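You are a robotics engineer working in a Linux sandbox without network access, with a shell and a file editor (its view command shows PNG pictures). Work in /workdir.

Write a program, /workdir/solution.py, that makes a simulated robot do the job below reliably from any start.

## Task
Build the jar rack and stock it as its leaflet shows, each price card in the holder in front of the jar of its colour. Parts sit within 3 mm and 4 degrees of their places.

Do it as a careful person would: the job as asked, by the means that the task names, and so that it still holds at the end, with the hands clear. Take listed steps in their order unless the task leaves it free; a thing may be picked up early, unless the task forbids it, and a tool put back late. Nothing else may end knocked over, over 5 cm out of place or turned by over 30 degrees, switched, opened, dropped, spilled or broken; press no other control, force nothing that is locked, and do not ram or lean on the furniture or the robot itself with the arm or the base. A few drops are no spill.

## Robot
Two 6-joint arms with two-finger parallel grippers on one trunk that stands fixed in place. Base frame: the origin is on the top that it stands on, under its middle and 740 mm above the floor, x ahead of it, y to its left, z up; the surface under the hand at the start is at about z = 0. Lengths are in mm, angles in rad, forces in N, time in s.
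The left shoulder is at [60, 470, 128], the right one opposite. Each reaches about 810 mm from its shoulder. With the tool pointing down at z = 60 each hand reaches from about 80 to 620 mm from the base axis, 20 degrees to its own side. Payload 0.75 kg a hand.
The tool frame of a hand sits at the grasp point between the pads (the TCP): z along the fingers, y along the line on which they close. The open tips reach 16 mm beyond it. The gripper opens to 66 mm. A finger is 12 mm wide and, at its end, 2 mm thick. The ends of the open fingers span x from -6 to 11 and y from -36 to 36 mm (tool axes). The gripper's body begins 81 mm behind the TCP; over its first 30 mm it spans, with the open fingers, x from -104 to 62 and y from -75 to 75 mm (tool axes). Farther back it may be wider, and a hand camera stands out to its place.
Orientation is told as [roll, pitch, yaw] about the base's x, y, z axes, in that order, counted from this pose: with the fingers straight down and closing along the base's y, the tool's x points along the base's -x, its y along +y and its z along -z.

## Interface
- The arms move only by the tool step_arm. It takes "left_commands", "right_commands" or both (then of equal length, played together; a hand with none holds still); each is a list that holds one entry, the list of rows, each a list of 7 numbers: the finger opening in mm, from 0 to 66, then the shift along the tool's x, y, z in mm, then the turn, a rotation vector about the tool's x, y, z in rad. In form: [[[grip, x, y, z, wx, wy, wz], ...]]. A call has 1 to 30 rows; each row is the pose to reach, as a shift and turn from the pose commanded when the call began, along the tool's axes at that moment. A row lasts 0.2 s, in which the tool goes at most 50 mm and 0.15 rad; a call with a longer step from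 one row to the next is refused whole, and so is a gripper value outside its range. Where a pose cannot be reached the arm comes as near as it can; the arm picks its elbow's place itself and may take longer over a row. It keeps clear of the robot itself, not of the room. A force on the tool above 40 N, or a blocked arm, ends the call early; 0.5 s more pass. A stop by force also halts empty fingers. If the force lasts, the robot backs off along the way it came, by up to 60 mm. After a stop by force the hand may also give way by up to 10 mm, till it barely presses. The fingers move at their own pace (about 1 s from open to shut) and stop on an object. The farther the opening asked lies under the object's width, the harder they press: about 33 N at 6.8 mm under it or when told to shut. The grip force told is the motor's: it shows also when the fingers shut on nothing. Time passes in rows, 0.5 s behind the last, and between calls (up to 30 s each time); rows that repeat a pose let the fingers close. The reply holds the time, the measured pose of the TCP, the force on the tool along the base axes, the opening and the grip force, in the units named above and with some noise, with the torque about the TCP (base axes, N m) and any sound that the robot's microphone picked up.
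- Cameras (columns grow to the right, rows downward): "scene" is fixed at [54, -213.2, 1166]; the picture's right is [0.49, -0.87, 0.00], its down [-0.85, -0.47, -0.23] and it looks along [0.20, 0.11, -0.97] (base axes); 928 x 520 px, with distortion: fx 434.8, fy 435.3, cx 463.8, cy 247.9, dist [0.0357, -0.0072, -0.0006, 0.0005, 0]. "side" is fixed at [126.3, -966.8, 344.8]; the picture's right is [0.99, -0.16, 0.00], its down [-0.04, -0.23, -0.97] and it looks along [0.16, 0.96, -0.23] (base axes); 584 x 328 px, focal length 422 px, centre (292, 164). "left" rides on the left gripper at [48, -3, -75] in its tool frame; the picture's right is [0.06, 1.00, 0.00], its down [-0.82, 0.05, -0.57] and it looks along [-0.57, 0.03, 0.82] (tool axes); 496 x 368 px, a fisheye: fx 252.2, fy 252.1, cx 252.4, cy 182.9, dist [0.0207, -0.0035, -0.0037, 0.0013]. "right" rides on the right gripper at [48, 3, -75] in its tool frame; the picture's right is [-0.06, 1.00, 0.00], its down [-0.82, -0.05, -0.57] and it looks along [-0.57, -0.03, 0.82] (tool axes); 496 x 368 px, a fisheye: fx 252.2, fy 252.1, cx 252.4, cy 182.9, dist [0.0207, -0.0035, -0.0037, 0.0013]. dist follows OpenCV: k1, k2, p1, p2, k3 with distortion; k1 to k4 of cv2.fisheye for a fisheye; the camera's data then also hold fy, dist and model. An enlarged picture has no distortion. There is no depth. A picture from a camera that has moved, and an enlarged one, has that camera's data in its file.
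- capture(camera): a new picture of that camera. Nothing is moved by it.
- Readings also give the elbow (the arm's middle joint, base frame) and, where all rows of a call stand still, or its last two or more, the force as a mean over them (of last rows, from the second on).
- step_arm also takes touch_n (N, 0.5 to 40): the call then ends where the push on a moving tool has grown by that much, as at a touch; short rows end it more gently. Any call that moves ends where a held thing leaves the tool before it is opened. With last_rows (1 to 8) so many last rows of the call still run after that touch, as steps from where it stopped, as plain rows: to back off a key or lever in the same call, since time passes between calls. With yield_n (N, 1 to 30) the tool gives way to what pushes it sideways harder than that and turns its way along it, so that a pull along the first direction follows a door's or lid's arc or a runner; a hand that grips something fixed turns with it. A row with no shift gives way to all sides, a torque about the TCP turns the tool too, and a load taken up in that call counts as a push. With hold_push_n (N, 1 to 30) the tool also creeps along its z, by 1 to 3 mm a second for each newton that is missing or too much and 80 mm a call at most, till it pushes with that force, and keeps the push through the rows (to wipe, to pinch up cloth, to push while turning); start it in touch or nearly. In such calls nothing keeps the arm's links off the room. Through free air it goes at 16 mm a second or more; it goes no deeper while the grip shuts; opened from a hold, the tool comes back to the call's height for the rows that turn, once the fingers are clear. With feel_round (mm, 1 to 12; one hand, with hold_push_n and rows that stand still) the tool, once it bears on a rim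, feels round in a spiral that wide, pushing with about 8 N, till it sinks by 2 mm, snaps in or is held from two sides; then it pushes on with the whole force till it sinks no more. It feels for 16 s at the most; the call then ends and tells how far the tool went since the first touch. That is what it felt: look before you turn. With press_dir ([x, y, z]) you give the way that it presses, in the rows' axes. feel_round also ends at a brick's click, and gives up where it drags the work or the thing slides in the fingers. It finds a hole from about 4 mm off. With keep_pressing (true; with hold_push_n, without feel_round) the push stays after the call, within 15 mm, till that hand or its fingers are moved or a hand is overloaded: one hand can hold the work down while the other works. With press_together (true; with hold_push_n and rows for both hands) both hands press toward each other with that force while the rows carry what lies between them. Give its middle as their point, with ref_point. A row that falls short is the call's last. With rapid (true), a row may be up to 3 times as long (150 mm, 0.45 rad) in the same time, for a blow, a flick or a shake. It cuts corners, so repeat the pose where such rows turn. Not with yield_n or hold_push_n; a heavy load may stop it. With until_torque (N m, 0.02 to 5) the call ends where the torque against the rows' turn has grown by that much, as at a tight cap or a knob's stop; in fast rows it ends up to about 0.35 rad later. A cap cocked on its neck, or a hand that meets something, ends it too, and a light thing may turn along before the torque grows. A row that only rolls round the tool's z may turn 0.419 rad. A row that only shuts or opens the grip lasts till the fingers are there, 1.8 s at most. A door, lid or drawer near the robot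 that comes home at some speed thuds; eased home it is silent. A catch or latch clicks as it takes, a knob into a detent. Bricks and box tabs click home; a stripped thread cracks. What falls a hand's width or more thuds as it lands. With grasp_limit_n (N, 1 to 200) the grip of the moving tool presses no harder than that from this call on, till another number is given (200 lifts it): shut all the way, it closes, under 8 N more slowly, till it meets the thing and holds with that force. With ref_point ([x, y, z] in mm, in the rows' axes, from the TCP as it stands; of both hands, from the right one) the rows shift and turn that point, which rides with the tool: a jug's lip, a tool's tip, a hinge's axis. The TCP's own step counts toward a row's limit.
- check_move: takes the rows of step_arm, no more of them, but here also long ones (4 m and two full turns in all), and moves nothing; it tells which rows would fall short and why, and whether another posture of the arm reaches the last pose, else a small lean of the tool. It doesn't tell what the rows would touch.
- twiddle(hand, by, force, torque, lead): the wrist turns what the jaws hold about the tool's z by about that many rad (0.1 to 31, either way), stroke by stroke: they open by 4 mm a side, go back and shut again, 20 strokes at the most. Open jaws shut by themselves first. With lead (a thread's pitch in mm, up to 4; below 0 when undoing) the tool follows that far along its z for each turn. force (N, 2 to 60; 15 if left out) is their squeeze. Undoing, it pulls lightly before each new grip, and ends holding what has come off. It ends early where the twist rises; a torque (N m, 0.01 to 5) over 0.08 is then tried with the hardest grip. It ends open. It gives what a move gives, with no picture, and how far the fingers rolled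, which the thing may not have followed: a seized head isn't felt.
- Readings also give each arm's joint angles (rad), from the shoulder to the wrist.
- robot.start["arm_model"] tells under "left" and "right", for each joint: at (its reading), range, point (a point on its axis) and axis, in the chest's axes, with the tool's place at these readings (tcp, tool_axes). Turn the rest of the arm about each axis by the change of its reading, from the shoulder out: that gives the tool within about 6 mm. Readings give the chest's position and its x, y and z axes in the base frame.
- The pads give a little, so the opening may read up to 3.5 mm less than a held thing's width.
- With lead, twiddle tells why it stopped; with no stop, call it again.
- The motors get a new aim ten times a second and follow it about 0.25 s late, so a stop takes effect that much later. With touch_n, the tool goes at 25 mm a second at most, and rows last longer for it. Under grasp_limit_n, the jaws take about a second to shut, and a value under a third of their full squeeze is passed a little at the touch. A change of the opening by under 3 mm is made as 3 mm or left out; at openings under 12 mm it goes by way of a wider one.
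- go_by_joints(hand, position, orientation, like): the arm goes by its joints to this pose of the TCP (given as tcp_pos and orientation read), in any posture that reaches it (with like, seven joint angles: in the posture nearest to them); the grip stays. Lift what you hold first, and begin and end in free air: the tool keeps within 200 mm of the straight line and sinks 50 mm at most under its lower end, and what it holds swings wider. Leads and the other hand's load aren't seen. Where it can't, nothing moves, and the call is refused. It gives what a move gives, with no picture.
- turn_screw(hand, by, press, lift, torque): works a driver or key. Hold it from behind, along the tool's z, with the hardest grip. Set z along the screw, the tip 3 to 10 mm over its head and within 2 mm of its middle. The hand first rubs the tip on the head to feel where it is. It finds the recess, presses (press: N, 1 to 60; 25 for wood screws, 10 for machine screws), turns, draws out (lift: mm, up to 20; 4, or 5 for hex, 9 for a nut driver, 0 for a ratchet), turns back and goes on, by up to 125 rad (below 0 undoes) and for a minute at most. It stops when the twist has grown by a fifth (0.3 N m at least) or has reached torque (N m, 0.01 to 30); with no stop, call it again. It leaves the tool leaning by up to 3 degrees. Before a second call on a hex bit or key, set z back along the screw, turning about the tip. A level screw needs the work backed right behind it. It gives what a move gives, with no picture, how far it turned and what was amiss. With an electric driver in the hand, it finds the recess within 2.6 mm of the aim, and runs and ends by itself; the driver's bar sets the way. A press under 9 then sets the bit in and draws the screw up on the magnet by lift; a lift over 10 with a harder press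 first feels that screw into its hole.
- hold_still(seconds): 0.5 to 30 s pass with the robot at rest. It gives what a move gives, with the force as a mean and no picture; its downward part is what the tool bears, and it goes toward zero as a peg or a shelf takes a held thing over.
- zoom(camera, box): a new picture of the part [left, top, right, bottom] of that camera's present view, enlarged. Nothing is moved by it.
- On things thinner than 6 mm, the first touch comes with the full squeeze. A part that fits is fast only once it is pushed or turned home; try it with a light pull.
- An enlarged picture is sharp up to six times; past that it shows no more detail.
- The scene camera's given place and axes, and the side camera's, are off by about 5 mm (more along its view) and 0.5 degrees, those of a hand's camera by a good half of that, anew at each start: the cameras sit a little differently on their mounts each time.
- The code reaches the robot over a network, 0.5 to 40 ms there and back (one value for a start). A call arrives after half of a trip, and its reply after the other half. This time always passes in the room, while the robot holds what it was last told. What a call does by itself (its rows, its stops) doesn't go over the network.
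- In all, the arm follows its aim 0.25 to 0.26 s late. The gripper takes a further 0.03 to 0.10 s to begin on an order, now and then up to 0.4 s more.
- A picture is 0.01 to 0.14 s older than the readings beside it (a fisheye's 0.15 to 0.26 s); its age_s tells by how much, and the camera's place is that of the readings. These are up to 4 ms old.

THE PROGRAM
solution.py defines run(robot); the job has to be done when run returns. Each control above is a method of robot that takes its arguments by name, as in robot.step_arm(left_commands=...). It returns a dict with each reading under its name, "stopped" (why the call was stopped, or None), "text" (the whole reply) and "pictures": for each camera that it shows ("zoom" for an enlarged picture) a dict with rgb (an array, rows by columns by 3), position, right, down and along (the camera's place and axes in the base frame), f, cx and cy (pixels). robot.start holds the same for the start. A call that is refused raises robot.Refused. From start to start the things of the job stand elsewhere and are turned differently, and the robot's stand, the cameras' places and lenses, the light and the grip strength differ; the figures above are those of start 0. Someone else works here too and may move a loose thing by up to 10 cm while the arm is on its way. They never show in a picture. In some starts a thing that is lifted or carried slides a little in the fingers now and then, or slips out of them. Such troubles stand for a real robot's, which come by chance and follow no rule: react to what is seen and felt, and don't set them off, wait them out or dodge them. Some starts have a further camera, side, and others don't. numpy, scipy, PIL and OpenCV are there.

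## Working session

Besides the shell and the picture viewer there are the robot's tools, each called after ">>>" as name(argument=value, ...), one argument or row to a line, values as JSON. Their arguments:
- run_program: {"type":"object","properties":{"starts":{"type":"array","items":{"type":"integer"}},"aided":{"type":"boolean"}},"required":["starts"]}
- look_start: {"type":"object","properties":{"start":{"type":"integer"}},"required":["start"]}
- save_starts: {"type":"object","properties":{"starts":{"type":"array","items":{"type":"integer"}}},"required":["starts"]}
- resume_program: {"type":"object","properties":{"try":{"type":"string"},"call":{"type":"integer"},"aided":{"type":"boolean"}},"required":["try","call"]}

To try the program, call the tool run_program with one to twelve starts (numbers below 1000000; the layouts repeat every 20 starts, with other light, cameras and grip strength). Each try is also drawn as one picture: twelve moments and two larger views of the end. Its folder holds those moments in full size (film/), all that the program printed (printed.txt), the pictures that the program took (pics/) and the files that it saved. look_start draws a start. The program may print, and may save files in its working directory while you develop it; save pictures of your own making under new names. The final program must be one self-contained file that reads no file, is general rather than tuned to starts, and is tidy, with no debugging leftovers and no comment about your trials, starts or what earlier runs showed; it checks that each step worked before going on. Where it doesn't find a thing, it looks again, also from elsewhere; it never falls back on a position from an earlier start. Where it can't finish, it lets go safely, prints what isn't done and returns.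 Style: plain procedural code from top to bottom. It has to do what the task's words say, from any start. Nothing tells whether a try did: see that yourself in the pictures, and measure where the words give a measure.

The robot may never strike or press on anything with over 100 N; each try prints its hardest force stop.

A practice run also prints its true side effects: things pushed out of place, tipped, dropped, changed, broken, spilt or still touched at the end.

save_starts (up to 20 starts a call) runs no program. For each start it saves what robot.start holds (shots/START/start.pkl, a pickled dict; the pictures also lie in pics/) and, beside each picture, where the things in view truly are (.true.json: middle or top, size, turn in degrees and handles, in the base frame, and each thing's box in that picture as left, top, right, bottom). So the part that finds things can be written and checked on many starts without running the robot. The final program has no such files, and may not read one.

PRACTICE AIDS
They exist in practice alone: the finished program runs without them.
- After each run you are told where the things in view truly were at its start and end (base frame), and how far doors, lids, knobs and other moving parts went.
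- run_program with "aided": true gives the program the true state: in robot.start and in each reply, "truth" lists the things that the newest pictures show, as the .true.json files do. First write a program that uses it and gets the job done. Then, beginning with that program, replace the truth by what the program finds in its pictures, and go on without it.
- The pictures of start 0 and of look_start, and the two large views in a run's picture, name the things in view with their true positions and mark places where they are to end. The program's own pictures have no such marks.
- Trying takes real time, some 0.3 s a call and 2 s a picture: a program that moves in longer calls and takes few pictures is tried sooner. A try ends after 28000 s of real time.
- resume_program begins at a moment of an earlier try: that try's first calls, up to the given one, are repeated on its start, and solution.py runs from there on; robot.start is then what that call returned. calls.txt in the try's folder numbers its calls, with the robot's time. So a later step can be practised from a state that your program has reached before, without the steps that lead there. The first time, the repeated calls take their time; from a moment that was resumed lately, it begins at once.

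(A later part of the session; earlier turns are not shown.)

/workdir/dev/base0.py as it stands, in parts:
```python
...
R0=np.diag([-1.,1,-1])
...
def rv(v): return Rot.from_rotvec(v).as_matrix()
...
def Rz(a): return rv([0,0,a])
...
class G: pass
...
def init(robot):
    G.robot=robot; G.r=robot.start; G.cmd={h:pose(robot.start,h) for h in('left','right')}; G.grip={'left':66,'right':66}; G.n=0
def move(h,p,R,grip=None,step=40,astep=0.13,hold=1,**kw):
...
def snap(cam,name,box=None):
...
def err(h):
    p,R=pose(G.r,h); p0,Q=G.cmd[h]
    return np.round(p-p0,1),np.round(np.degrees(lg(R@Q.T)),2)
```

```bash
cd /workdir; cat runs/003*/printed.txt; ls runs/003*/pics | wc -l
```

```text
0.6027605533599854 time_s: 1.4
left_tcp_pos: [396.4, 469.3, 287.4]
left_orientation: [0.002, 0.016, 0.0]
left_contact_force: [-2.7, -0.7, -3.4]
left_wrist_torque: [-0.04, -0.23, -0.02]
left_finger_gap: 66.1
left_grip_force: 0.1
left_joint angles: [0.003, -0.049, 0.0, 1.429, -0.002, 1.777, 0.002]
left_elbow: [105.1, 470.0, 430.9]
right_tcp_pos: [301.7, -299.2, 249.8]
right_orientation: [-0.005, 0.005, -0.002]
right_contact_force: [3.9, 2.9, 1.9]
right_wrist_torque: [-0.05, 0.16, 0.03]
right_finger_gap: 66.1
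right_grip_force: 0.1
right_joint angles: [0.616, -0.204, 0.0, 1.723, 0.0, 1.63, 0.616]
right_elbow: [58.2, -470.9, 434.1]
right joints allow a turn about the tool's z of: [2.443, -3.665]
chest position: [-0.1, 0.2, 127.9]
chest axes: [[1.0, 0.0, 0.0], [0.0, 1.0, 0.0], [0.0, 0.0, 1.0]] [] <class 'dict'> (array([ 1.7,  0.8, -0.2]), array([-0.29,  0.29, -0.11]))
{'stopped': None, 'time_s': 1.4, 'left_tcp_pos': [396.4, 469.3, 287.4], 'left_orientation': [0.002, 0.016, 0.0], 'left_contact_force': [-2.7, -0.7, -3.4], 'left_wrist_torque': [-0.04, -0.23, -0.02], 'left_finger_gap': 66.1, 'left_grip_force': 0.1, 'left_joint angles': [0.003, -0.049, 0.0, 1.429, -0.002, 1.777, 0.002], 'left_elbow': [105.1, 470.0, 430.9], 'right_tcp_pos': [301.7, -299.2, 249.8], 'right_orientation': [-0.005, 0.005, -0.002], 'right_contact_force': [3.9, 2.9, 1.9], 'right_wrist_torque': [-0.05, 0.16, 0.03], 'right_finger_gap': 66.1, 'right_grip_force': 0.1, 'right_joint angles': [0.616, -0.204, 0.0, 1.723, 0.0, 1.63, 0.616], 'right_elbow': [58.2, -470.9, 434.1], "right joints allow a turn about the tool's z of": [2.443, -3.665], 'chest position': [-0.1, 0.2, 127.9], 'chest axes': [[1.0, 0.0, 0.0], [0.0, 1.0, 0.0], [0.0, 0.0, 1.0]]}
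snap 0.7313346862792969
snap 0.6319925785064697
{'stopped': None, 'text': 'right hand would fall short: row 1 (row 1: the arm is stretched; short by 156.0 mm and 0.0 rad; no clear posture reaches the last pose from here)', 'right hand would fall short': 'row 1 (row 1: the arm is stretched; short by 156.0 mm and 0.0 rad; no clear posture reaches the last pose from here)', 'pictures': {}}
[300, -250, 250] 0.50 2.5 [300.1, -251.0, 249.6] [ 0.1 -1.  -0.4] [-0.17 -0.   -0.  ] [-4.7, -5.2, -4.2]
[300, -250, 200] 0.47 3.6 [300.4, -250.6, 202.4] [ 0.4 -0.6  2.4] [ 0.11 -0.29  0.  ] [1.0, -0.4, 4.0]
[302, -250, 200] 0.36 4.5 [301.0, -250.2, 200.3] [-1.  -0.2  0.3] [-0.11 -0.11 -0.  ] [-3.8, -3.0, -0.6]
[304, -250, 200] 0.41 5.4 [302.0, -251.1, 199.9] [-2.  -1.1 -0.1] [-0.23  0.   -0.11] [-4.4, -3.3, -1.6]
[306, -250, 200] 0.78 6.3 [302.9, -251.4, 198.7] [-3.1 -1.4 -1.3] [-0.4   0.11 -0.11] [-5.8, -4.6, -2.5]
[308, -250, 200] 0.33 7.2 [305.4, -250.2, 198.1] [-2.6 -0.2 -1.9] [-0.4   0.23  0.  ] [-5.8, -4.8, -2.8]
[310, -250, 200] 0.37 8.2 [308.1, -250.3, 198.8] [-1.9 -0.3 -1.2] [-0.29  0.11  0.  ] [-5.7, -4.2, -2.9]
[308, -250, 200] 0.43 9.1 [308.2, -250.3, 198.8] [ 0.2 -0.3 -1.2] [-0.29  0.11  0.  ] [-1.0, -0.6, -0.4]
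[306, -250, 200] 0.33 10.0 [307.1, -249.3, 198.8] [ 1.1  0.7 -1.2] [-0.29  0.11  0.  ] [5.1, 4.0, 3.3]
[304, -250, 200] 0.33 10.9 [305.3, -249.1, 197.4] [ 1.3  0.9 -2.6] [-0.46  0.17  0.  ] [5.7, 4.0, 1.1]
[302, -250, 200] 0.76 11.8 [303.6, -249.2, 197.1] [ 1.6  0.8 -2.9] [-0.46  0.29 -0.11] [6.4, 5.6, 2.5]
[300, -250, 200] 0.41 12.7 [301.1, -249.1, 197.4] [ 1.1  0.9 -2.6] [-0.46  0.29  0.  ] [7.1, 6.0, 2.7]
[300, -248, 200] 0.35 13.6 [300.6, -248.7, 197.4] [ 0.6 -0.7 -2.6] [-0.46  0.29  0.  ] [1.8, 2.1, 0.9]
[300, -246, 200] 0.33 14.5 [299.5, -247.1, 197.4] [-0.5 -1.1 -2.6] [-0.46  0.17  0.  ] [-2.0, -2.3, -2.3]
[300, -244, 200] 0.33 15.4 [299.4, -246.3, 198.2] [-0.6 -2.3 -1.8] [-0.4   0.11  0.  ] [-4.7, -4.5, -2.8]
[300, -242, 200] 0.33 16.4 [299.0, -243.8, 199.1] [-1.  -1.8 -0.9] [-0.29 -0.   -0.  ] [-4.4, -4.6, -4.4]
[300, -244, 200] 0.72 17.3 [299.2, -243.9, 199.1] [-0.8  0.1 -0.9] [-0.29 -0.   -0.  ] [-2.4, -1.4, -0.2]
[300, -246, 200] 0.37 18.2 [300.3, -244.7, 198.9] [ 0.3  1.3 -1.1] [-0.29 -0.   -0.  ] [1.9, 1.6, 0.0]
[300, -248, 200] 0.37 19.1 [300.7, -246.9, 197.6] [ 0.7  1.1 -2.4] [-0.52  0.23  0.  ] [4.1, 3.3, 0.5]
[300, -250, 200] 0.38 20.0 [300.6, -249.5, 196.5] [ 0.6  0.5 -3.5] [-0.69  0.4   0.  ] [5.8, 6.2, 2.2]
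[300, -250, 198] 0.38 20.9 [300.9, -249.4, 195.8] [ 0.9  0.6 -2.2] [-0.57  0.29  0.  ] [5.5, 5.6, 2.6]
[300, -250, 196] 0.44 21.8 [300.8, -249.5, 193.6] [ 0.8  0.5 -2.4] [-0.57  0.29  0.  ] [6.0, 6.2, 4.1]
[300, -250, 194] 0.74 22.8 [300.5, -249.7, 192.0] [ 0.5  0.3 -2. ] [-0.57  0.29  0.  ] [5.8, 4.8, 4.0]
[300, -250, 192] 0.36 23.7 [300.3, -249.9, 190.0] [ 0.3  0.1 -2. ] [-0.52  0.23  0.  ] [5.1, 5.4, 3.4]
[300, -250, 194] 0.45 24.6 [300.3, -250.0, 190.0] [ 0.3  0.  -4. ] [-0.52  0.23  0.  ] [1.7, 1.7, -1.9]
[300, -250, 196] 0.53 25.5 [299.9, -250.5, 191.1] [-0.1 -0.5 -4.9] [-0.69  0.52  0.  ] [-1.1, 0.7, -4.8]
[300, -250, 198] 0.52 26.4 [299.9, -250.5, 192.3] [-0.1 -0.5 -5.7] [-0.69  0.4  -0.05] [-0.1, -1.0, -5.2]
[300, -250, 200] 0.49 27.3 [300.1, -250.2, 194.9] [ 0.1 -0.2 -5.1] [-0.69  0.4  -0.05] [-0.3, -0.5, -5.1]
[300, -250, 202] 0.90 28.2 [300.1, -250.1, 197.0] [ 0.1 -0.1 -5. ] [-0.69  0.4  -0.05] [-0.6, -0.4, -5.3]
[300, -250, 204] 0.36 29.1 [299.7, -250.5, 197.5] [-0.3 -0.5 -6.5] [-0.8   0.57 -0.11] [1.0, 0.8, -4.7]
time_s: 31.6
left_tcp_pos: [396.5, 469.3, 287.6]
left_orientation: [0.002, 0.018, 0.0]
left_contact_force: [-1.2, -0.6, -1.0]
left_mean force: [-0.62, -0.03, -0.13]
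left_wrist_torque: [0.01, -0.05, 0.02]
left_finger_gap: 66.1
left_grip_force: 0.1
left_joint angles: [0.003, -0.047, 0.0, 1.426, -0.002, 1.78, 0.002]
left_elbow: [106.0, 469.9, 430.1]
right_tcp_pos: [299.9, -250.6, 198.2]
right_orientation: [-0.014, 0.009, -0.002]
right_contact_force: [0.6, 0.2, -4.6]
right_mean force: [0.7, 0.76, -4.58]
right_wrist_torque: [0.19, -0.18, 0.0]
right_finger_gap: 66.1
right_grip_force: 0.1
right_joint angles: [0.744, -0.096, 0.0, 1.782, -0.003, 1.471, 0.744]
right_elbow: [81.9, -449.0, 432.1]
chest position: [-0.1, 0.2, 127.9]
chest axes: [[1.0, 0.0, 0.0], [0.0, 1.0, 0.0], [0.0, 0.0, 1.0]]
12
```

```bash
cd /workdir; cat >> dev/base0.py <<'EOF'
CAMP={'left':np.array([48,-3,-75.]),'right':np.array([48,3,-75.])}
CAMA=np.array([-0.57,0,0.82])
def toolR(yaw,tilt=0):
    return Rz(np.radians(yaw))@rv([0,-np.radians(tilt),0])@R0
def view(h,target,yaw,tilt,d):
    R=toolR(yaw,tilt)
    return np.array(target)-R@CAMA*d-R@CAMP[h],R
def proj(p,X):
    X=np.atleast_2d(X)-p['position']
    x,y,z=X@p['right'],X@p['down'],X@p['along']
    a,b=x/z,y/z
    if p.get('model')=='fisheye':
        r=np.hypot(x,y)+1e-9; t=np.arctan2(r,z); k=p['dist']
        td=t*(1+k[0]*t**2+k[1]*t**4+k[2]*t**6+k[3]*t**8)
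        a,b=x/r*td,y/r*td
    elif p.get('model')=='radial':
        k=p['dist']; r2=a*a+b*b; g=1+k[0]*r2+k[1]*r2**2+k[4]*r2**3
        a,b=a*g+2*k[2]*a*b+k[3]*(r2+2*a*a),b*g+k[2]*(r2+2*b*b)+2*k[3]*a*b
    return np.stack([p['cx']+p['f']*a,p['cy']+p.get('fy',p['f'])*b],1)
EOF
cat dev/base0.py > solution.py; cat >> solution.py <<'EOF'
def run(robot):
    init(robot)
    def look(h,name,t,yaw,tilt,d,boxes=([100,20,400,240],)):
        p,R=view(h,t,yaw,tilt,d)
        c=G.cmd[h][0]
        move(h,[c[0],c[1],max(c[2],260)],G.cmd[h][1])
        move(h,[p[0],p[1],max(p[2],260)],R)
        r=move(h,p,R,hold=3); print(name,p.round(),r['stopped'],*err(h))
        snap(h,name)
        for i,b in enumerate(boxes): snap(h,name+'_%d'%i,b)
    look('right','leaf',[620,-400,130],0,35,260,([120,60,380,260],[130,60,260,160],[240,60,370,160],[130,150,260,250],[240,150,370,250]))
    look('right','cards',[475,-365,25],0,10,200,([120,80,380,280],[200,130,300,205]))
    look('right','cards2',[475,-365,25],90,-25,200,([120,80,380,280],[200,130,300,205]))
    look('right','base',[135,-90,25],90,-25,220,([100,60,400,280],))
    look('right','base2',[380,-70,25],0,10,220,([100,60,400,280],))
    look('right','sign',[480,-120,35],0,20,220,([100,60,400,280],))
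    move('right',[300,-400,280],R0)
    look('left','panel',[542,226,100],-120,25,300,([100,40,400,300],[160,100,340,240]))
    look('left','shelf',[346,224,10],0,10,200,([100,60,400,280],[200,130,300,205]))
    look('left','shelf2',[350,300,10],-90,-25,200,([100,60,400,280],[200,130,300,205]))
    move('left',[300,300,280],R0)
    move('left',[300,100,250],R0)
    move('right',[300,-200,330],toolR(90,55))
    snap('right','grip1'); snap('right','grip1_0',[120,60,380,260])
    move('left',[300,100,250],toolR(-90))
    snap('right','grip2'); snap('right','grip2_0',[120,60,380,260])
    move('left',[300,100,250],toolR(-90),grip=0,hold=8)
    snap('right','grip3'); snap('right','grip3_0',[120,60,380,260])
    snap('left','shut'); snap('left','shut_0',[200,90,300,165])
EOF
```

```text
(no output)
```

>>> run_program(
  starts=[1],
  aided=true,
)

```text
start 1: the program ran to its end; ended at 67 s after 68 calls; force stops 0; side effects: none; picture: runs/004_start1/film.png
truly, at the start (base frame, mm): jar rack base middle [257.0, -76.0, 15.0], turned -174.0 degrees; stepped side panel middle [542.0, 226.0, 104.0], turned -120.0 degrees; stepped side panel middle [506.0, 165.0, 104.0], turned -120.0 degrees; jar shelf middle [133.0, 295.0, 9.0], turned 162.0 degrees; jar shelf middle [346.0, 224.0, 9.0], turned -95.0 degrees; rack sign middle [489.0, -82.0, 36.0], turned -103.0 degrees; red sweet jar middle [338.0, -371.0, 30.0], turned -147.0 degrees; red price card middle [462.0, -433.0, 25.0], turned -83.0 degrees; yellow sweet jar middle [152.0, -269.0, 30.0], turned -115.0 degrees; yellow price card middle [504.0, -428.0, 25.0], turned -83.0 degrees; green sweet jar middle [242.0, -255.0, 30.0], turned -108.0 degrees; green price card middle [446.0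, -298.0, 25.0], turned -83.0 degrees; purple sweet jar middle [198.0, -459.0, 30.0], turned -178.0 degrees; purple price card middle [496.0, -360.0, 25.0], turned -83.0 degrees; pink sweet jar middle [326.0, -481.0, 30.0], turned -121.0 degrees; pink price card middle [454.0, -365.0, 25.0], turned -83.0 degrees
truly, at the end (base frame, mm): jar rack base middle [257.0, -76.0, 15.0], turned -174.0 degrees; stepped side panel middle [542.0, 226.0, 104.0], turned -120.0 degrees; stepped side panel middle [506.0, 165.0, 104.0], turned -120.0 degrees; jar shelf middle [133.0, 295.0, 9.0], turned 162.0 degrees; jar shelf middle [346.0, 224.0, 9.0], turned -95.0 degrees; rack sign middle [489.0, -82.0, 36.0], turned -103.0 degrees; red sweet jar middle [338.0, -371.0, 30.0], turned -147.0 degrees; red price card middle [462.0, -433.0, 25.0], turned -83.0 degrees; yellow sweet jar middle [152.0, -269.0, 30.0], turned -115.0 degrees; yellow price card middle [504.0, -428.0, 25.0], turned -83.0 degrees; green sweet jar middle [242.0, -255.0, 30.0], turned -108.0 degrees; green price card middle [446.0, -298.0, 25.0], turned -83.0 degrees; purple sweet jar middle [198.0, -459.0, 30.0], turned -178.0 degrees; purple price card middle [496.0, -360.0, 25.0], turned -83.0 degrees; pink sweet jar middle [326.0, -481.0, 30.0], turned -121.0 degrees; pink price card middle [454.0, -365.0, 25.0], turned -83.0 degrees
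leaf [ 459. -403.  186.] None [0.6 0.4 2.5] [ 0.33 -0.3  -0.17]
cards [ 395. -368.  101.] None [0.2 0.6 2.8] [ 0.17 -0.37 -0.08]
cards2 [ 478. -387.  134.] None [2.7 2.1 3. ] [ 0.19 -0.26 -0.1 ]
base [ 138. -116.  153.] None [-0.6 -3.   0.3] [-0.21 -0.88  0.42]
base2 [285. -73. 115.] None [ 1.6 -0.1  1.2] [ 0.   -0.37  0.23]
sign [ 371. -123.  108.] None [1.5 0.9 1.9] [ 0.   -0.23  0.4 ]
panel [636. 384. 203.] None [-88.4  34.5   1. ] [ 9.5   6.26 39.31]
shelf [266. 227.  86.] None [ 107.4 -106.6  -11.5] [ 8.05  4.21 24.49]
shelf2 [353. 322. 119.] None [  98.  -170.5    8.4] [-11.96 -35.38 105.37]
```

```bash
cd /workdir; cat > dev/mont.py <<'EOF'
import sys,cv2,pickle,numpy as np,os
def load(f):
    if f.endswith('.pkl'): return np.ascontiguousarray(pickle.load(open(f,'rb'))['rgb'][:,:,::-1])
    return cv2.imread(f)
def mont(ims,cols,out='/workdir/pics/a.png',names=None,scale=1,gain=True):
    h=max(i.shape[0] for i in ims); w=max(i.shape[1] for i in ims)
    rows=(len(ims)+cols-1)//cols
    M=np.zeros((rows*h,cols*w,3),'uint8')
    for k,i in enumerate(ims):
        if gain: i=np.clip(i*(240/max(120,np.percentile(i,99.5))),0,255).astype('uint8')
        i=i.copy()
        if names: cv2.putText(i,names[k],(4,14),0,0.5,(0,255,255),1)
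        M[k//cols*h:k//cols*h+i.shape[0],k%cols*w:k%cols*w+i.shape[1]]=i
    if scale!=1: M=cv2.resize(M,None,fx=scale,fy=scale,interpolation=cv2.INTER_AREA if scale<1 else cv2.INTER_CUBIC)
    cv2.imwrite(out,M)
if __name__=='__main__':
    cols=int(sys.argv[1]); fs=sys.argv[2:]
    mont([load(f) for f in fs],cols,names=[os.path.basename(f) for f in fs],scale=float(os.environ.get('S',1)),out=os.environ.get('O','/workdir/pics/a.png'))
EOF
cd runs/004*; cat printed.txt; python3 ../../dev/mont.py 4 leaf.pkl leaf_0.pkl cards.pkl cards_0.pkl cards_1.pkl cards2_0.pkl cards2_1.pkl base.pkl base_0.pkl base2_0.pkl sign.pkl sign_0.pkl; O=/workdir/pics/b.png python3 ../../dev/mont.py 4 panel.pkl panel_?.pkl shelf.pkl shelf_?.pkl shelf2*.pkl grip?.pkl grip1_0.pkl grip2_0.pkl shut*.pkl
```

```text
leaf [ 459. -403.  186.] None [0.6 0.4 2.5] [ 0.33 -0.3  -0.17]
cards [ 395. -368.  101.] None [0.2 0.6 2.8] [ 0.17 -0.37 -0.08]
cards2 [ 478. -387.  134.] None [2.7 2.1 3. ] [ 0.19 -0.26 -0.1 ]
base [ 138. -116.  153.] None [-0.6 -3.   0.3] [-0.21 -0.88  0.42]
base2 [285. -73. 115.] None [ 1.6 -0.1  1.2] [ 0.   -0.37  0.23]
sign [ 371. -123.  108.] None [1.5 0.9 1.9] [ 0.   -0.23  0.4 ]
panel [636. 384. 203.] None [-88.4  34.5   1. ] [ 9.5   6.26 39.31]
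shelf [266. 227.  86.] None [ 107.4 -106.6  -11.5] [ 8.05  4.21 24.49]
shelf2 [353. 322. 119.] None [  98.  -170.5    8.4] [-11.96 -35.38 105.37]
```

View /workdir/pics/a.png

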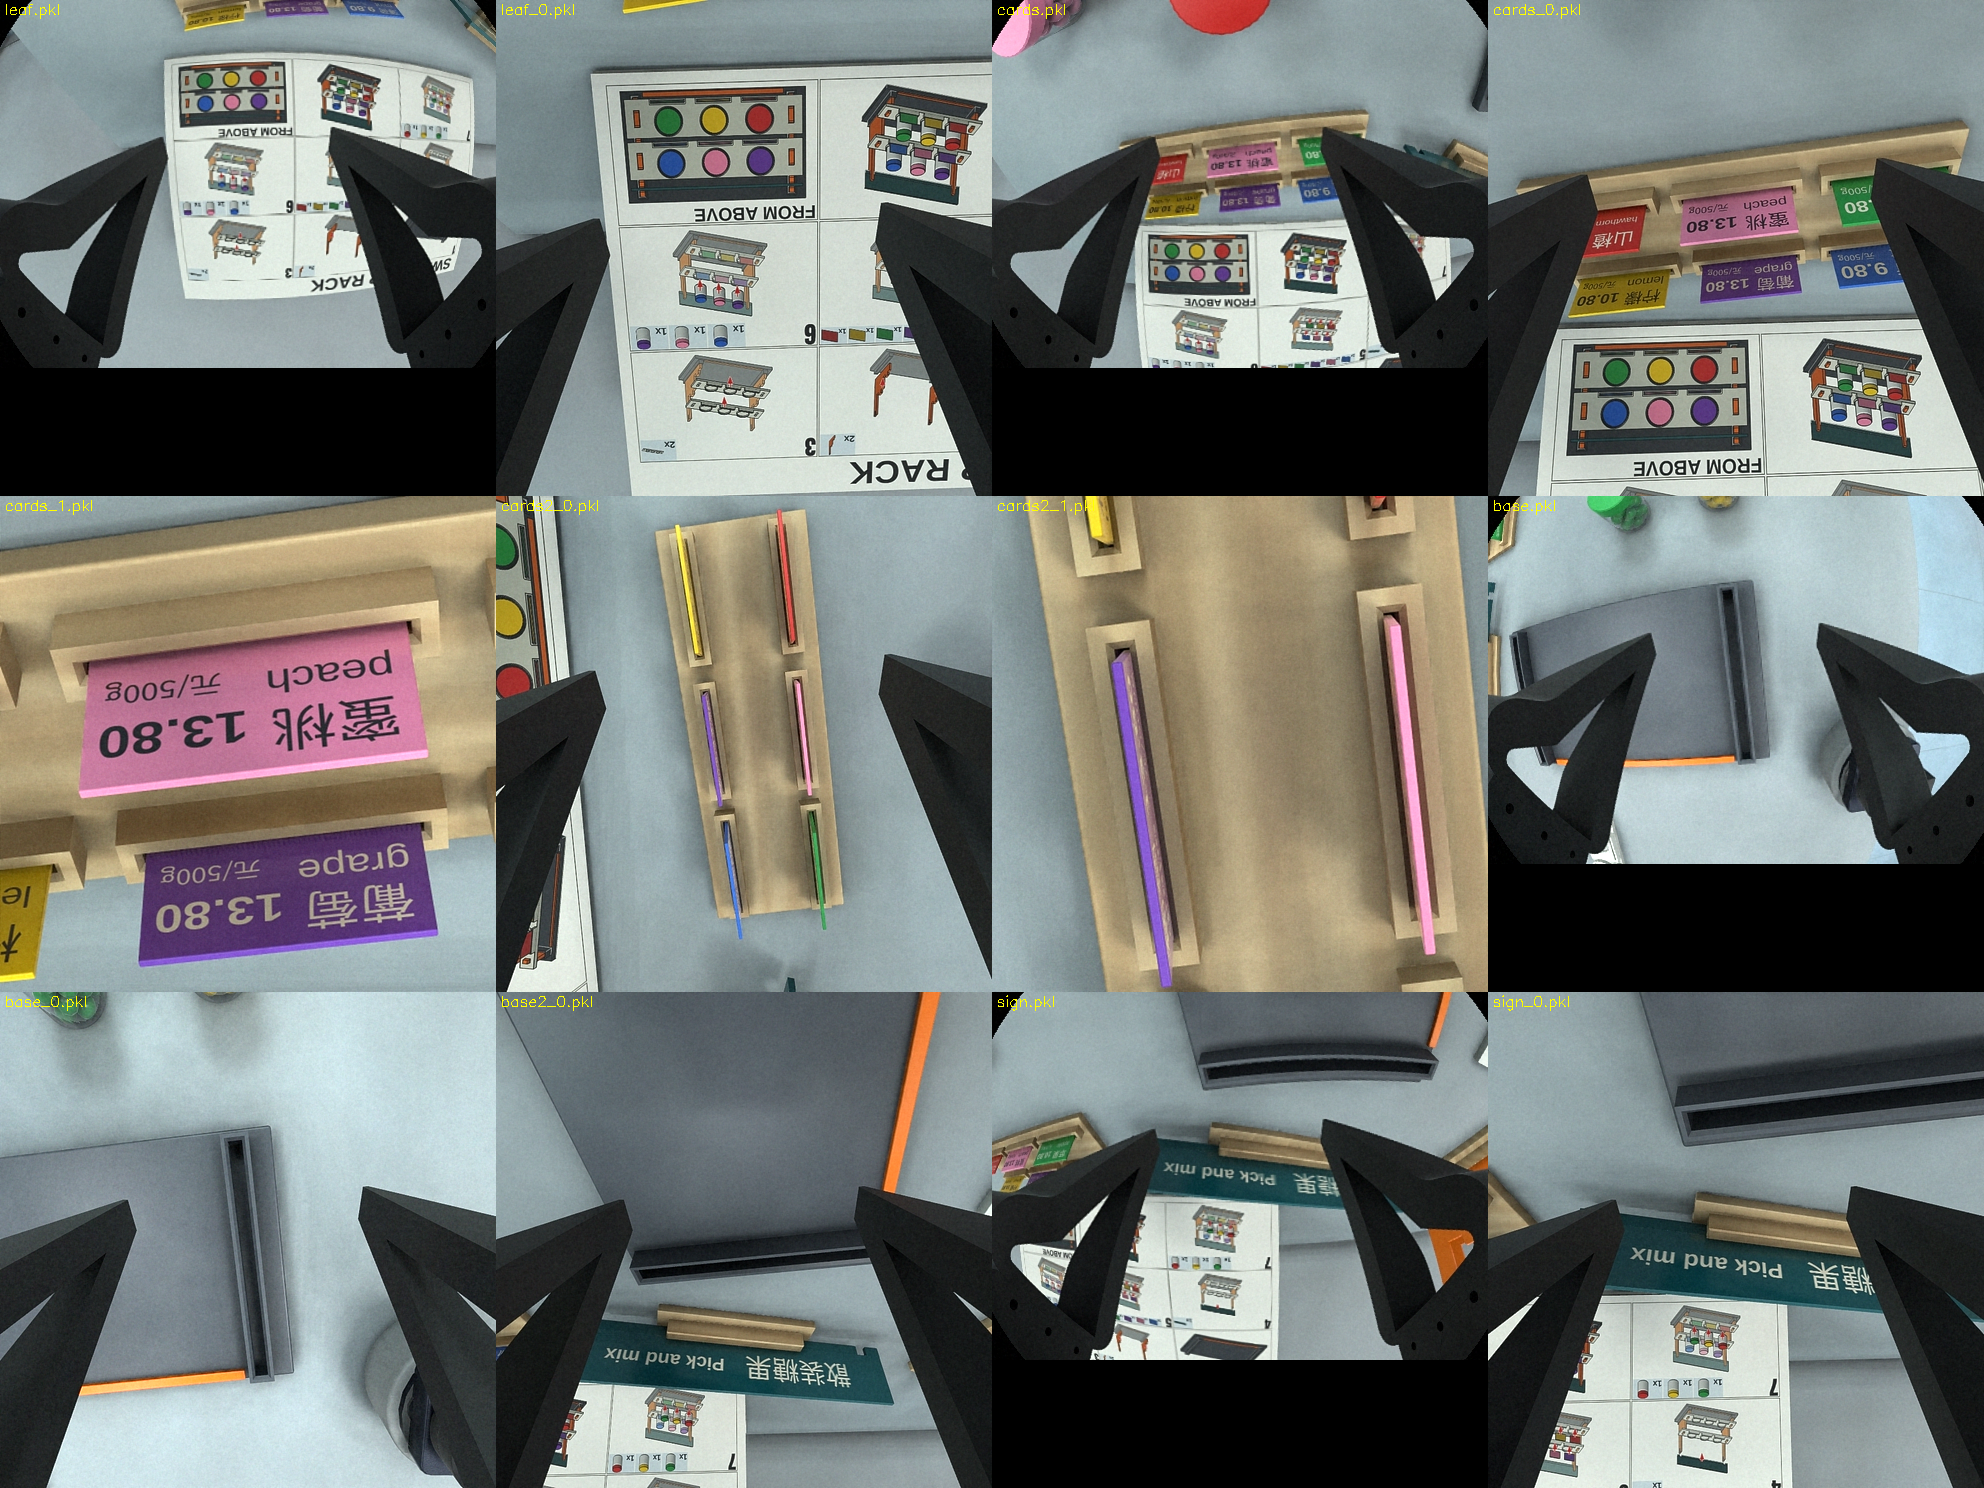

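View /workdir/pics/b.png

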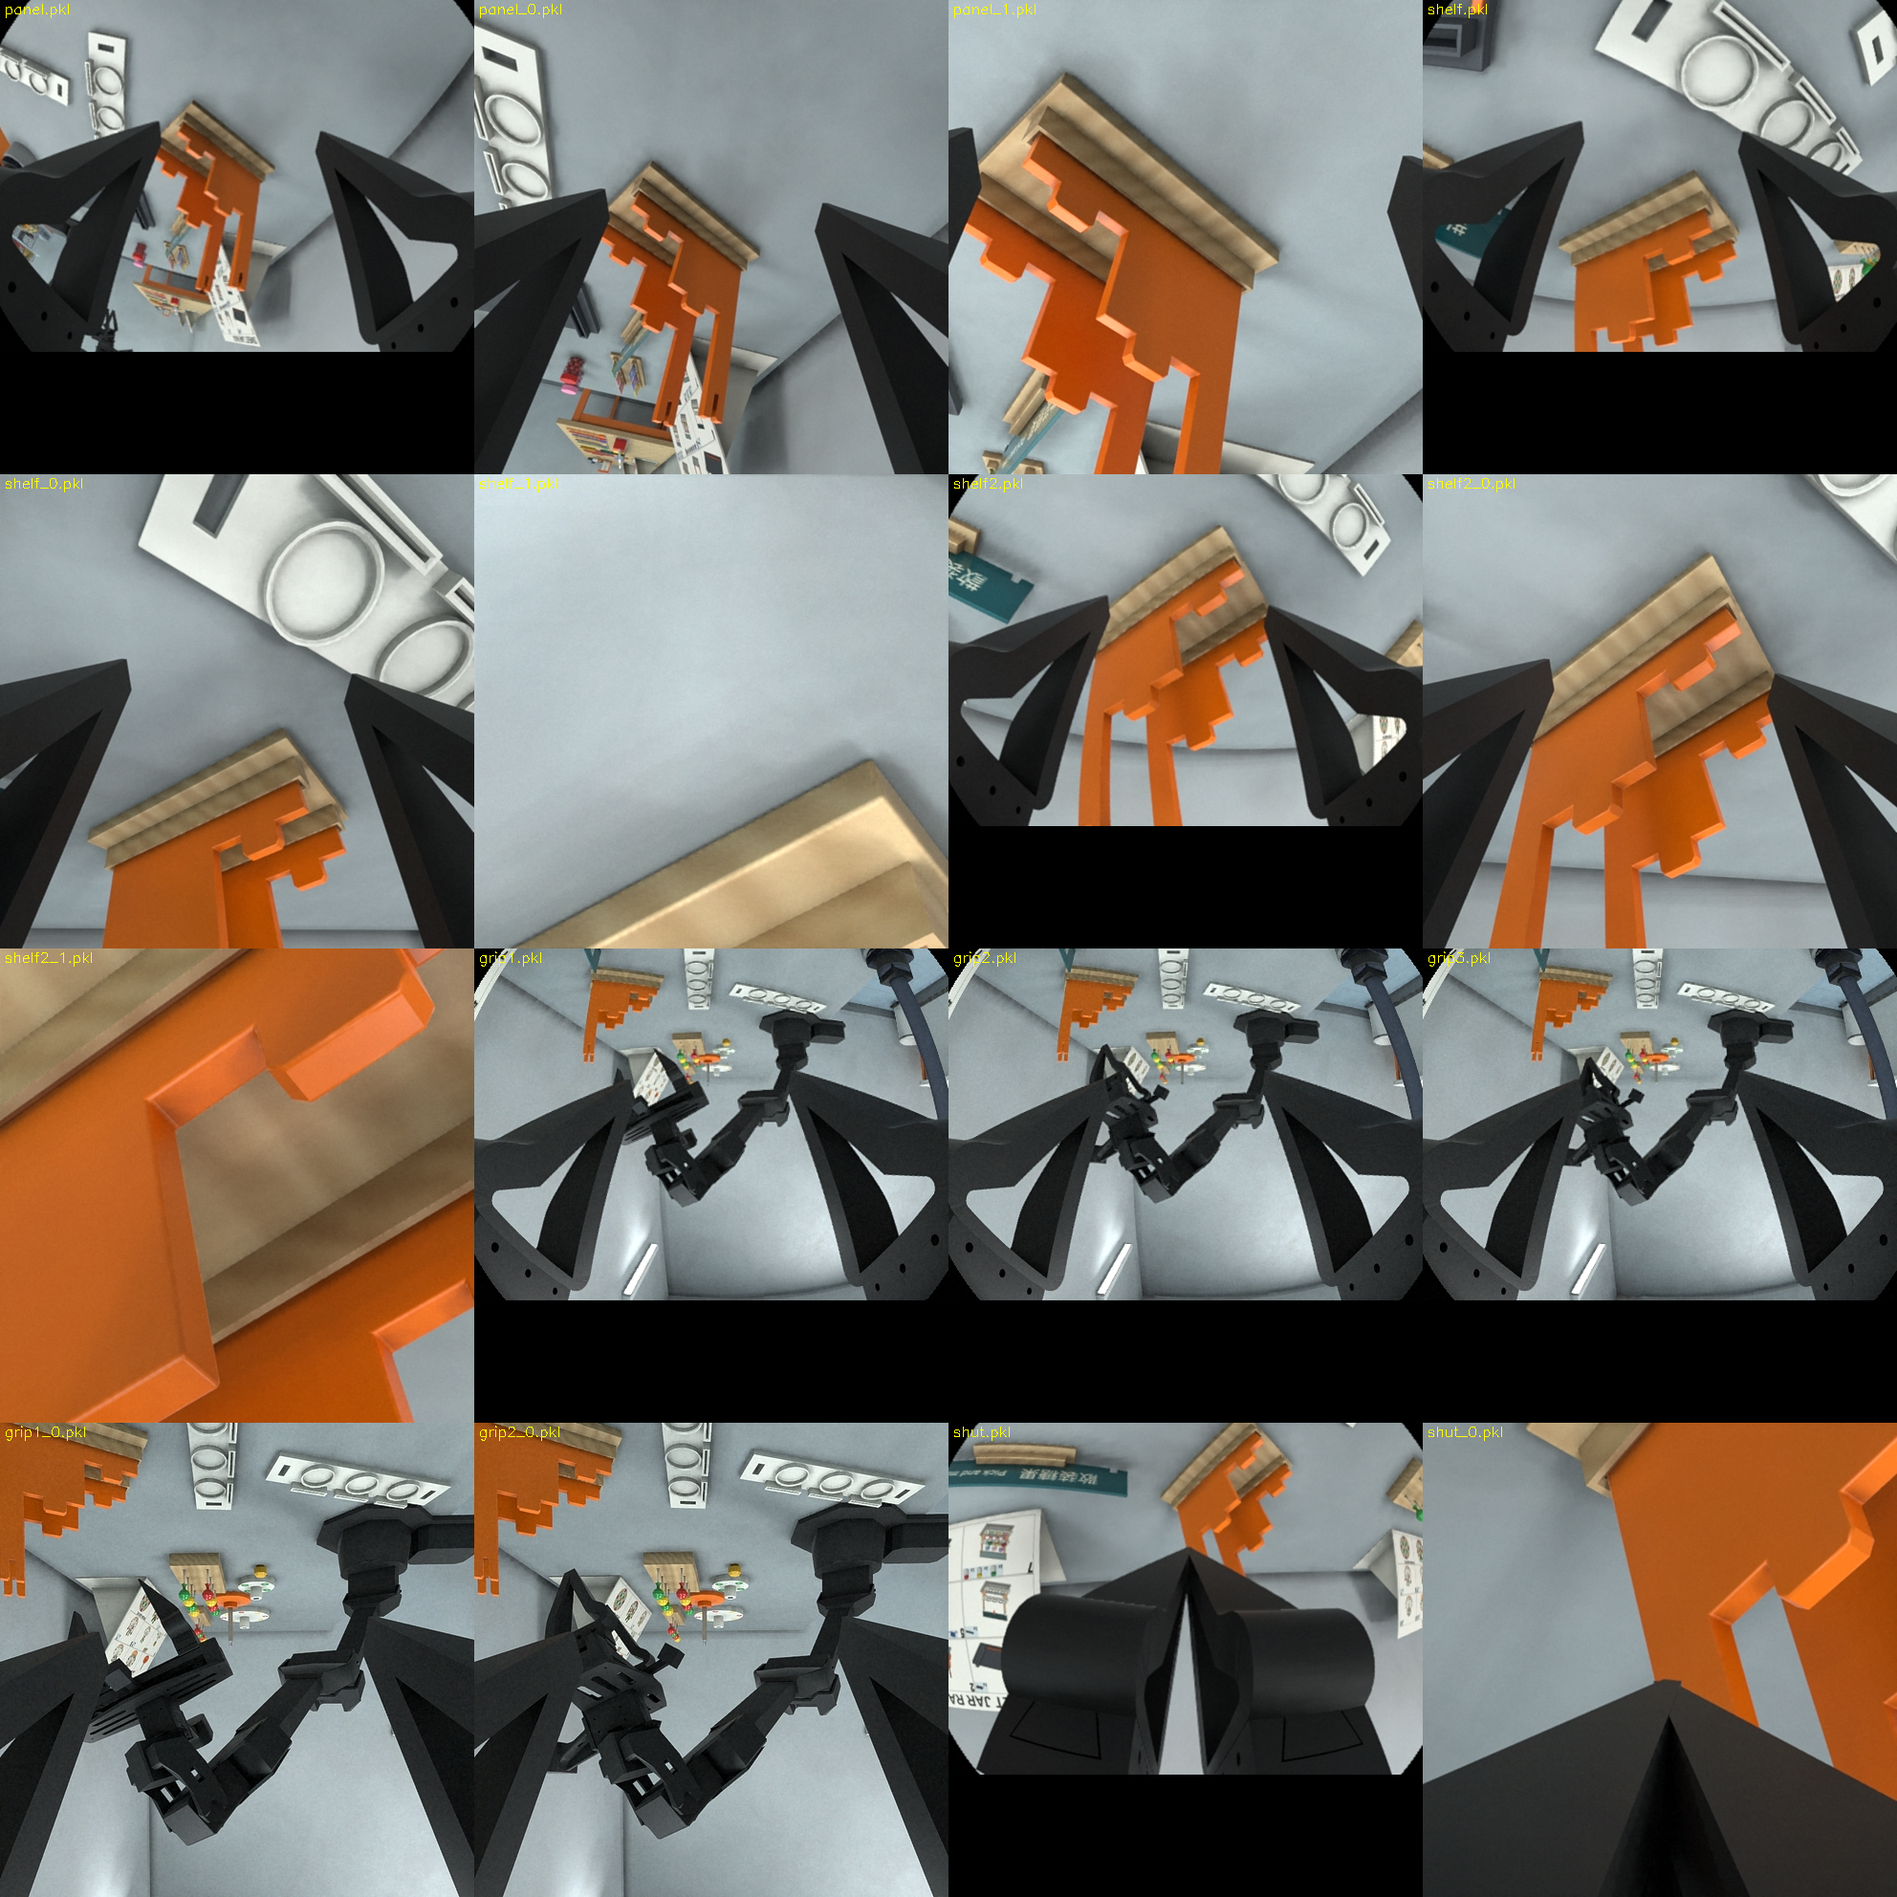

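```bash
cd /workdir; cat > dev/base1.py <<'EOF'
import numpy as np, cv2, pickle, time
from scipy.spatial.transform import Rotation as Rot
R0=np.diag([-1.,1,-1])
def rpy2R(o): return Rot.from_euler('xyz',o).as_matrix()@R0
def rv(v): return cv2.Rodrigues(np.array(v,float))[0]
def lg(R): return Rot.from_matrix(R).as_rotvec()
def Rz(a): return rv([0,0,a])
def Ry(a): return rv([0,a,0])
def TT(R,p):
    T=np.eye(4); T[:3,:3]=R; T[:3,3]=p; return T
SG={'left':-1,'right':1}
L1,A1,L2,L3=305.94,0.1974,300.,199.8
LO=np.array([-3.05,-1.815,0.035,-3.05,-1.83,-3.05]); HI=np.array([3.05,1.22,3.1,3.05,2.199,3.05])
def fk(h,q):
    s=SG[h]; B=Rz(s*q[0])
    w=np.array([60,-s*470,128.])+B@(Ry(q[1]+A1)@[0,0,L1]+Ry(q[1]+q[2])@[0,0,L2])
    R=B@Ry(q[1]+q[2])@Rz(s*q[3])@Ry(q[4])@Rz(s*q[5])
    return TT(R,w+R[:,2]*L3)
def ik(h,T,m=0.05):
    s=SG[h]; w=T[:3,3]-T[:3,2]*L3-[60,-s*470,128.]
    a=np.arctan2(w[1],w[0]); r=np.hypot(w[0],w[1]); d=np.linalg.norm(w)
    if d>L1+L2-4 or d<60: return None
    e=np.arccos((d*d-L1*L1-L2*L2)/(2*L1*L2))
    q2=np.arctan2(r,w[2])-np.arctan2(L2*np.sin(e),L1+L2*np.cos(e))-A1
    q4=e+A1
    M=(Rz(a)@Ry(q2+q4)).T@T[:3,:3]
    q=np.array([s*a,q2,q4,s*np.arctan2(M[1,2],M[0,2]),np.arccos(M[2,2]),s*np.arctan2(M[2,1],-M[2,0])])
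    return q if (q>LO+m).all() and (q<HI-m).all() else None
class G: pass
def pose(r,h): return TT(rpy2R(r[h+'_orientation']),r[h+'_tcp_pos'])
def joints(r,h): return np.delete(r[h+'_joint angles'],2)
def init(robot):
    G.robot=robot; G.r=robot.start; G.cmd={h:pose(robot.start,h) for h in SG}; G.grip={'left':66,'right':66}
def send(h,Ts,hold=1,**kw):
    while Ts:
        C=np.linalg.inv(G.cmd[h]); rows=[]
        for T in Ts[:30-hold]:
            D=C@T; w=lg(D[:3,:3])
            if np.linalg.norm(w)>2.5: break
            rows.append([float(G.grip[h]),*map(float,D[:3,3]),*map(float,w)])
        n=len(rows); rows+=[rows[-1]]*hold
        G.r=G.robot.step_arm(**{h+'_commands':[rows]},**kw)
        G.cmd[h]=Ts[n-1]; Ts=Ts[n:]
        if G.r['stopped'] or np.linalg.norm(pose(G.r,h)[:3,3]-G.cmd[h][:3,3])>25:
            print('STOP',G.r['text'].split('\n')[0],G.r['stopped']); G.cmd[h]=pose(G.r,h); break
    return G.r
def movej(h,T,grip=None,**kw):
    if grip is not None: G.grip[h]=grip
    q0=ik(h,G.cmd[h],-1); q1=ik(h,T,0)
    n=1
    while True:
        Ts=[fk(h,q0+(q1-q0)*i/n) for i in range(n+1)]
        if all(np.linalg.norm(a[:3,3]-b[:3,3])<40 and np.linalg.norm(lg(a[:3,:3].T@b[:3,:3]))<0.13 for a,b in zip(Ts,Ts[1:])): break
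        n+=1
    return send(h,Ts[1:],**kw)
def movel(h,T,grip=None,step=30,**kw):
    if grip is not None: G.grip[h]=grip
    A=G.cmd[h]; d=T[:3,3]-A[:3,3]; w=lg(A[:3,:3].T@T[:3,:3])
    n=max(1,int(np.ceil(max(np.linalg.norm(d)/step,np.linalg.norm(w)/0.12*30/step))))
    return send(h,[TT(A[:3,:3]@rv(w*i/n),A[:3,3]+d*i/n) for i in range(1,n+1)],**kw)
def snap(cam,name,box=None):
    r=G.robot.zoom(camera=cam,box=[float(b) for b in box]) if box is not None else G.robot.capture(camera=cam)
    p=dict(r['pictures']['zoom' if box is not None else cam]); p['rgb']=np.array(p['rgb'])
    p['read']={k:v for k,v in G.r.items() if k not in('pictures','text')}
    p['cam']=cam; p['truth']=r.get('truth'); p['cmd']=dict(G.cmd)
    pickle.dump(p,open(name+'.pkl','wb'))
    return p
def err(h):
    T=pose(G.r,h); C=G.cmd[h]
    return np.round(T[:3,3]-C[:3,3],1),np.round(np.degrees(lg(T[:3,:3]@C[:3,:3].T)),2)
CAMP={'left':np.array([48,-3,-75.]),'right':np.array([48,3,-75.])}
CAMA=np.array([-0.57,0,0.82])
def toolR(yaw,tilt=0): return Rz(np.radians(yaw))@rv([0,-np.radians(tilt),0])@R0
def tool(p,yaw=0,tilt=0): return TT(toolR(yaw,tilt),p)
def view(h,target,yaw,tilt,d):
    R=toolR(yaw,tilt)
    return TT(R,np.array(target)-R@CAMA*d-R@CAMP[h])
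def proj(p,X):
    X=np.atleast_2d(X)-p['position']
    x,y,z=X@p['right'],X@p['down'],X@p['along']
    a,b=x/z,y/z
    if p.get('model')=='fisheye':
        r=np.hypot(x,y)+1e-9; t=np.arctan2(r,z); k=p['dist']
        td=t*(1+k[0]*t**2+k[1]*t**4+k[2]*t**6+k[3]*t**8)
        a,b=x/r*td,y/r*td
    elif p.get('model')=='radial':
        k=p['dist']; r2=a*a+b*b; g=1+k[0]*r2+k[1]*r2**2+k[4]*r2**3
        a,b=a*g+2*k[2]*a*b+k[3]*(r2+2*a*a),b*g+k[2]*(r2+2*b*b)+2*k[3]*a*b
    return np.stack([p['cx']+p['f']*a,p['cy']+p.get('fy',p['f'])*b],1)
EOF
cat dev/base1.py > solution.py; cat >> solution.py <<'EOF'
def run(robot):
    init(robot)
    tr=robot.start['truth']
    get=lambda n:[t for t in tr if n in t['name']]
    b=get('base')[0]; bc=np.array(b['centre'])
    park={'left':tool([250,640,300],45),'right':tool([250,-640,300],-45)}
    for h in SG: movej(h,park[h])
    for cam in('scene','side'):
        sc=snap(cam,cam)
        for i,t in enumerate(get('base')+get('panel')+get('shelf')+get('sign')+get('pink price')+get('jar')[-2:]):
            u=proj(sc,t['centre'])[0]; d=np.linalg.norm(np.array(t['centre'])-sc['position'])
            r=max(43,max(t['size'])*0.55*sc['f']/d) if cam=='scene' else max(27,max(t['size'])*0.4*sc['f']/d)
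            try: snap(cam,'%s_%d'%(cam,i),[u[0]-r*1.78,u[1]-r,u[0]+r*1.78,u[1]+r])
            except robot.Refused as e: print(e)
    rng=np.random.default_rng(0)
    for h in SG:
        k=0; q=ik(h,G.cmd[h])
        while k<30:
            yaw=rng.uniform(-180,180); tilt=rng.uniform(-10,45)
            R=Rz(rng.uniform(-3.14,3.14)); R=R@rv([0,np.radians(tilt),0])@R.T@toolR(yaw)
            T=TT(R,[rng.uniform(150,380),rng.uniform(-400,400),rng.uniform(130,300)])
            q1=ik(h,T,0.15)
            if q1 is None or q1[4]<0.5: continue
            v=R.T@(bc-T[:3,3])-CAMP[h]; d=np.linalg.norm(v)
            if d>480 or v@[-0.25,0,0.97]/d<0.93: continue
            path=[fk(h,q+(q1-q)*s) for s in np.linspace(0,1,10)]
            if any(P[2,3]<125 or (P[0,3]>400 and P[2,3]<240) or np.hypot(*(P[:2,3]-P[:2,2]*100))<220 for P in path): continue
            movej(h,T,hold=3); q=q1
            print(h,k,q.round(2),*err(h),G.r[h+'_contact_force'])
            snap(h,'%s_%02d'%(h,k)); snap(h,'%s_%02dz'%(h,k),[110,0,390,200]); k+=1
        movej(h,tool([300,-SG[h]*300,300],0)); movej(h,park[h])
EOF
```

```text
(no output)
```

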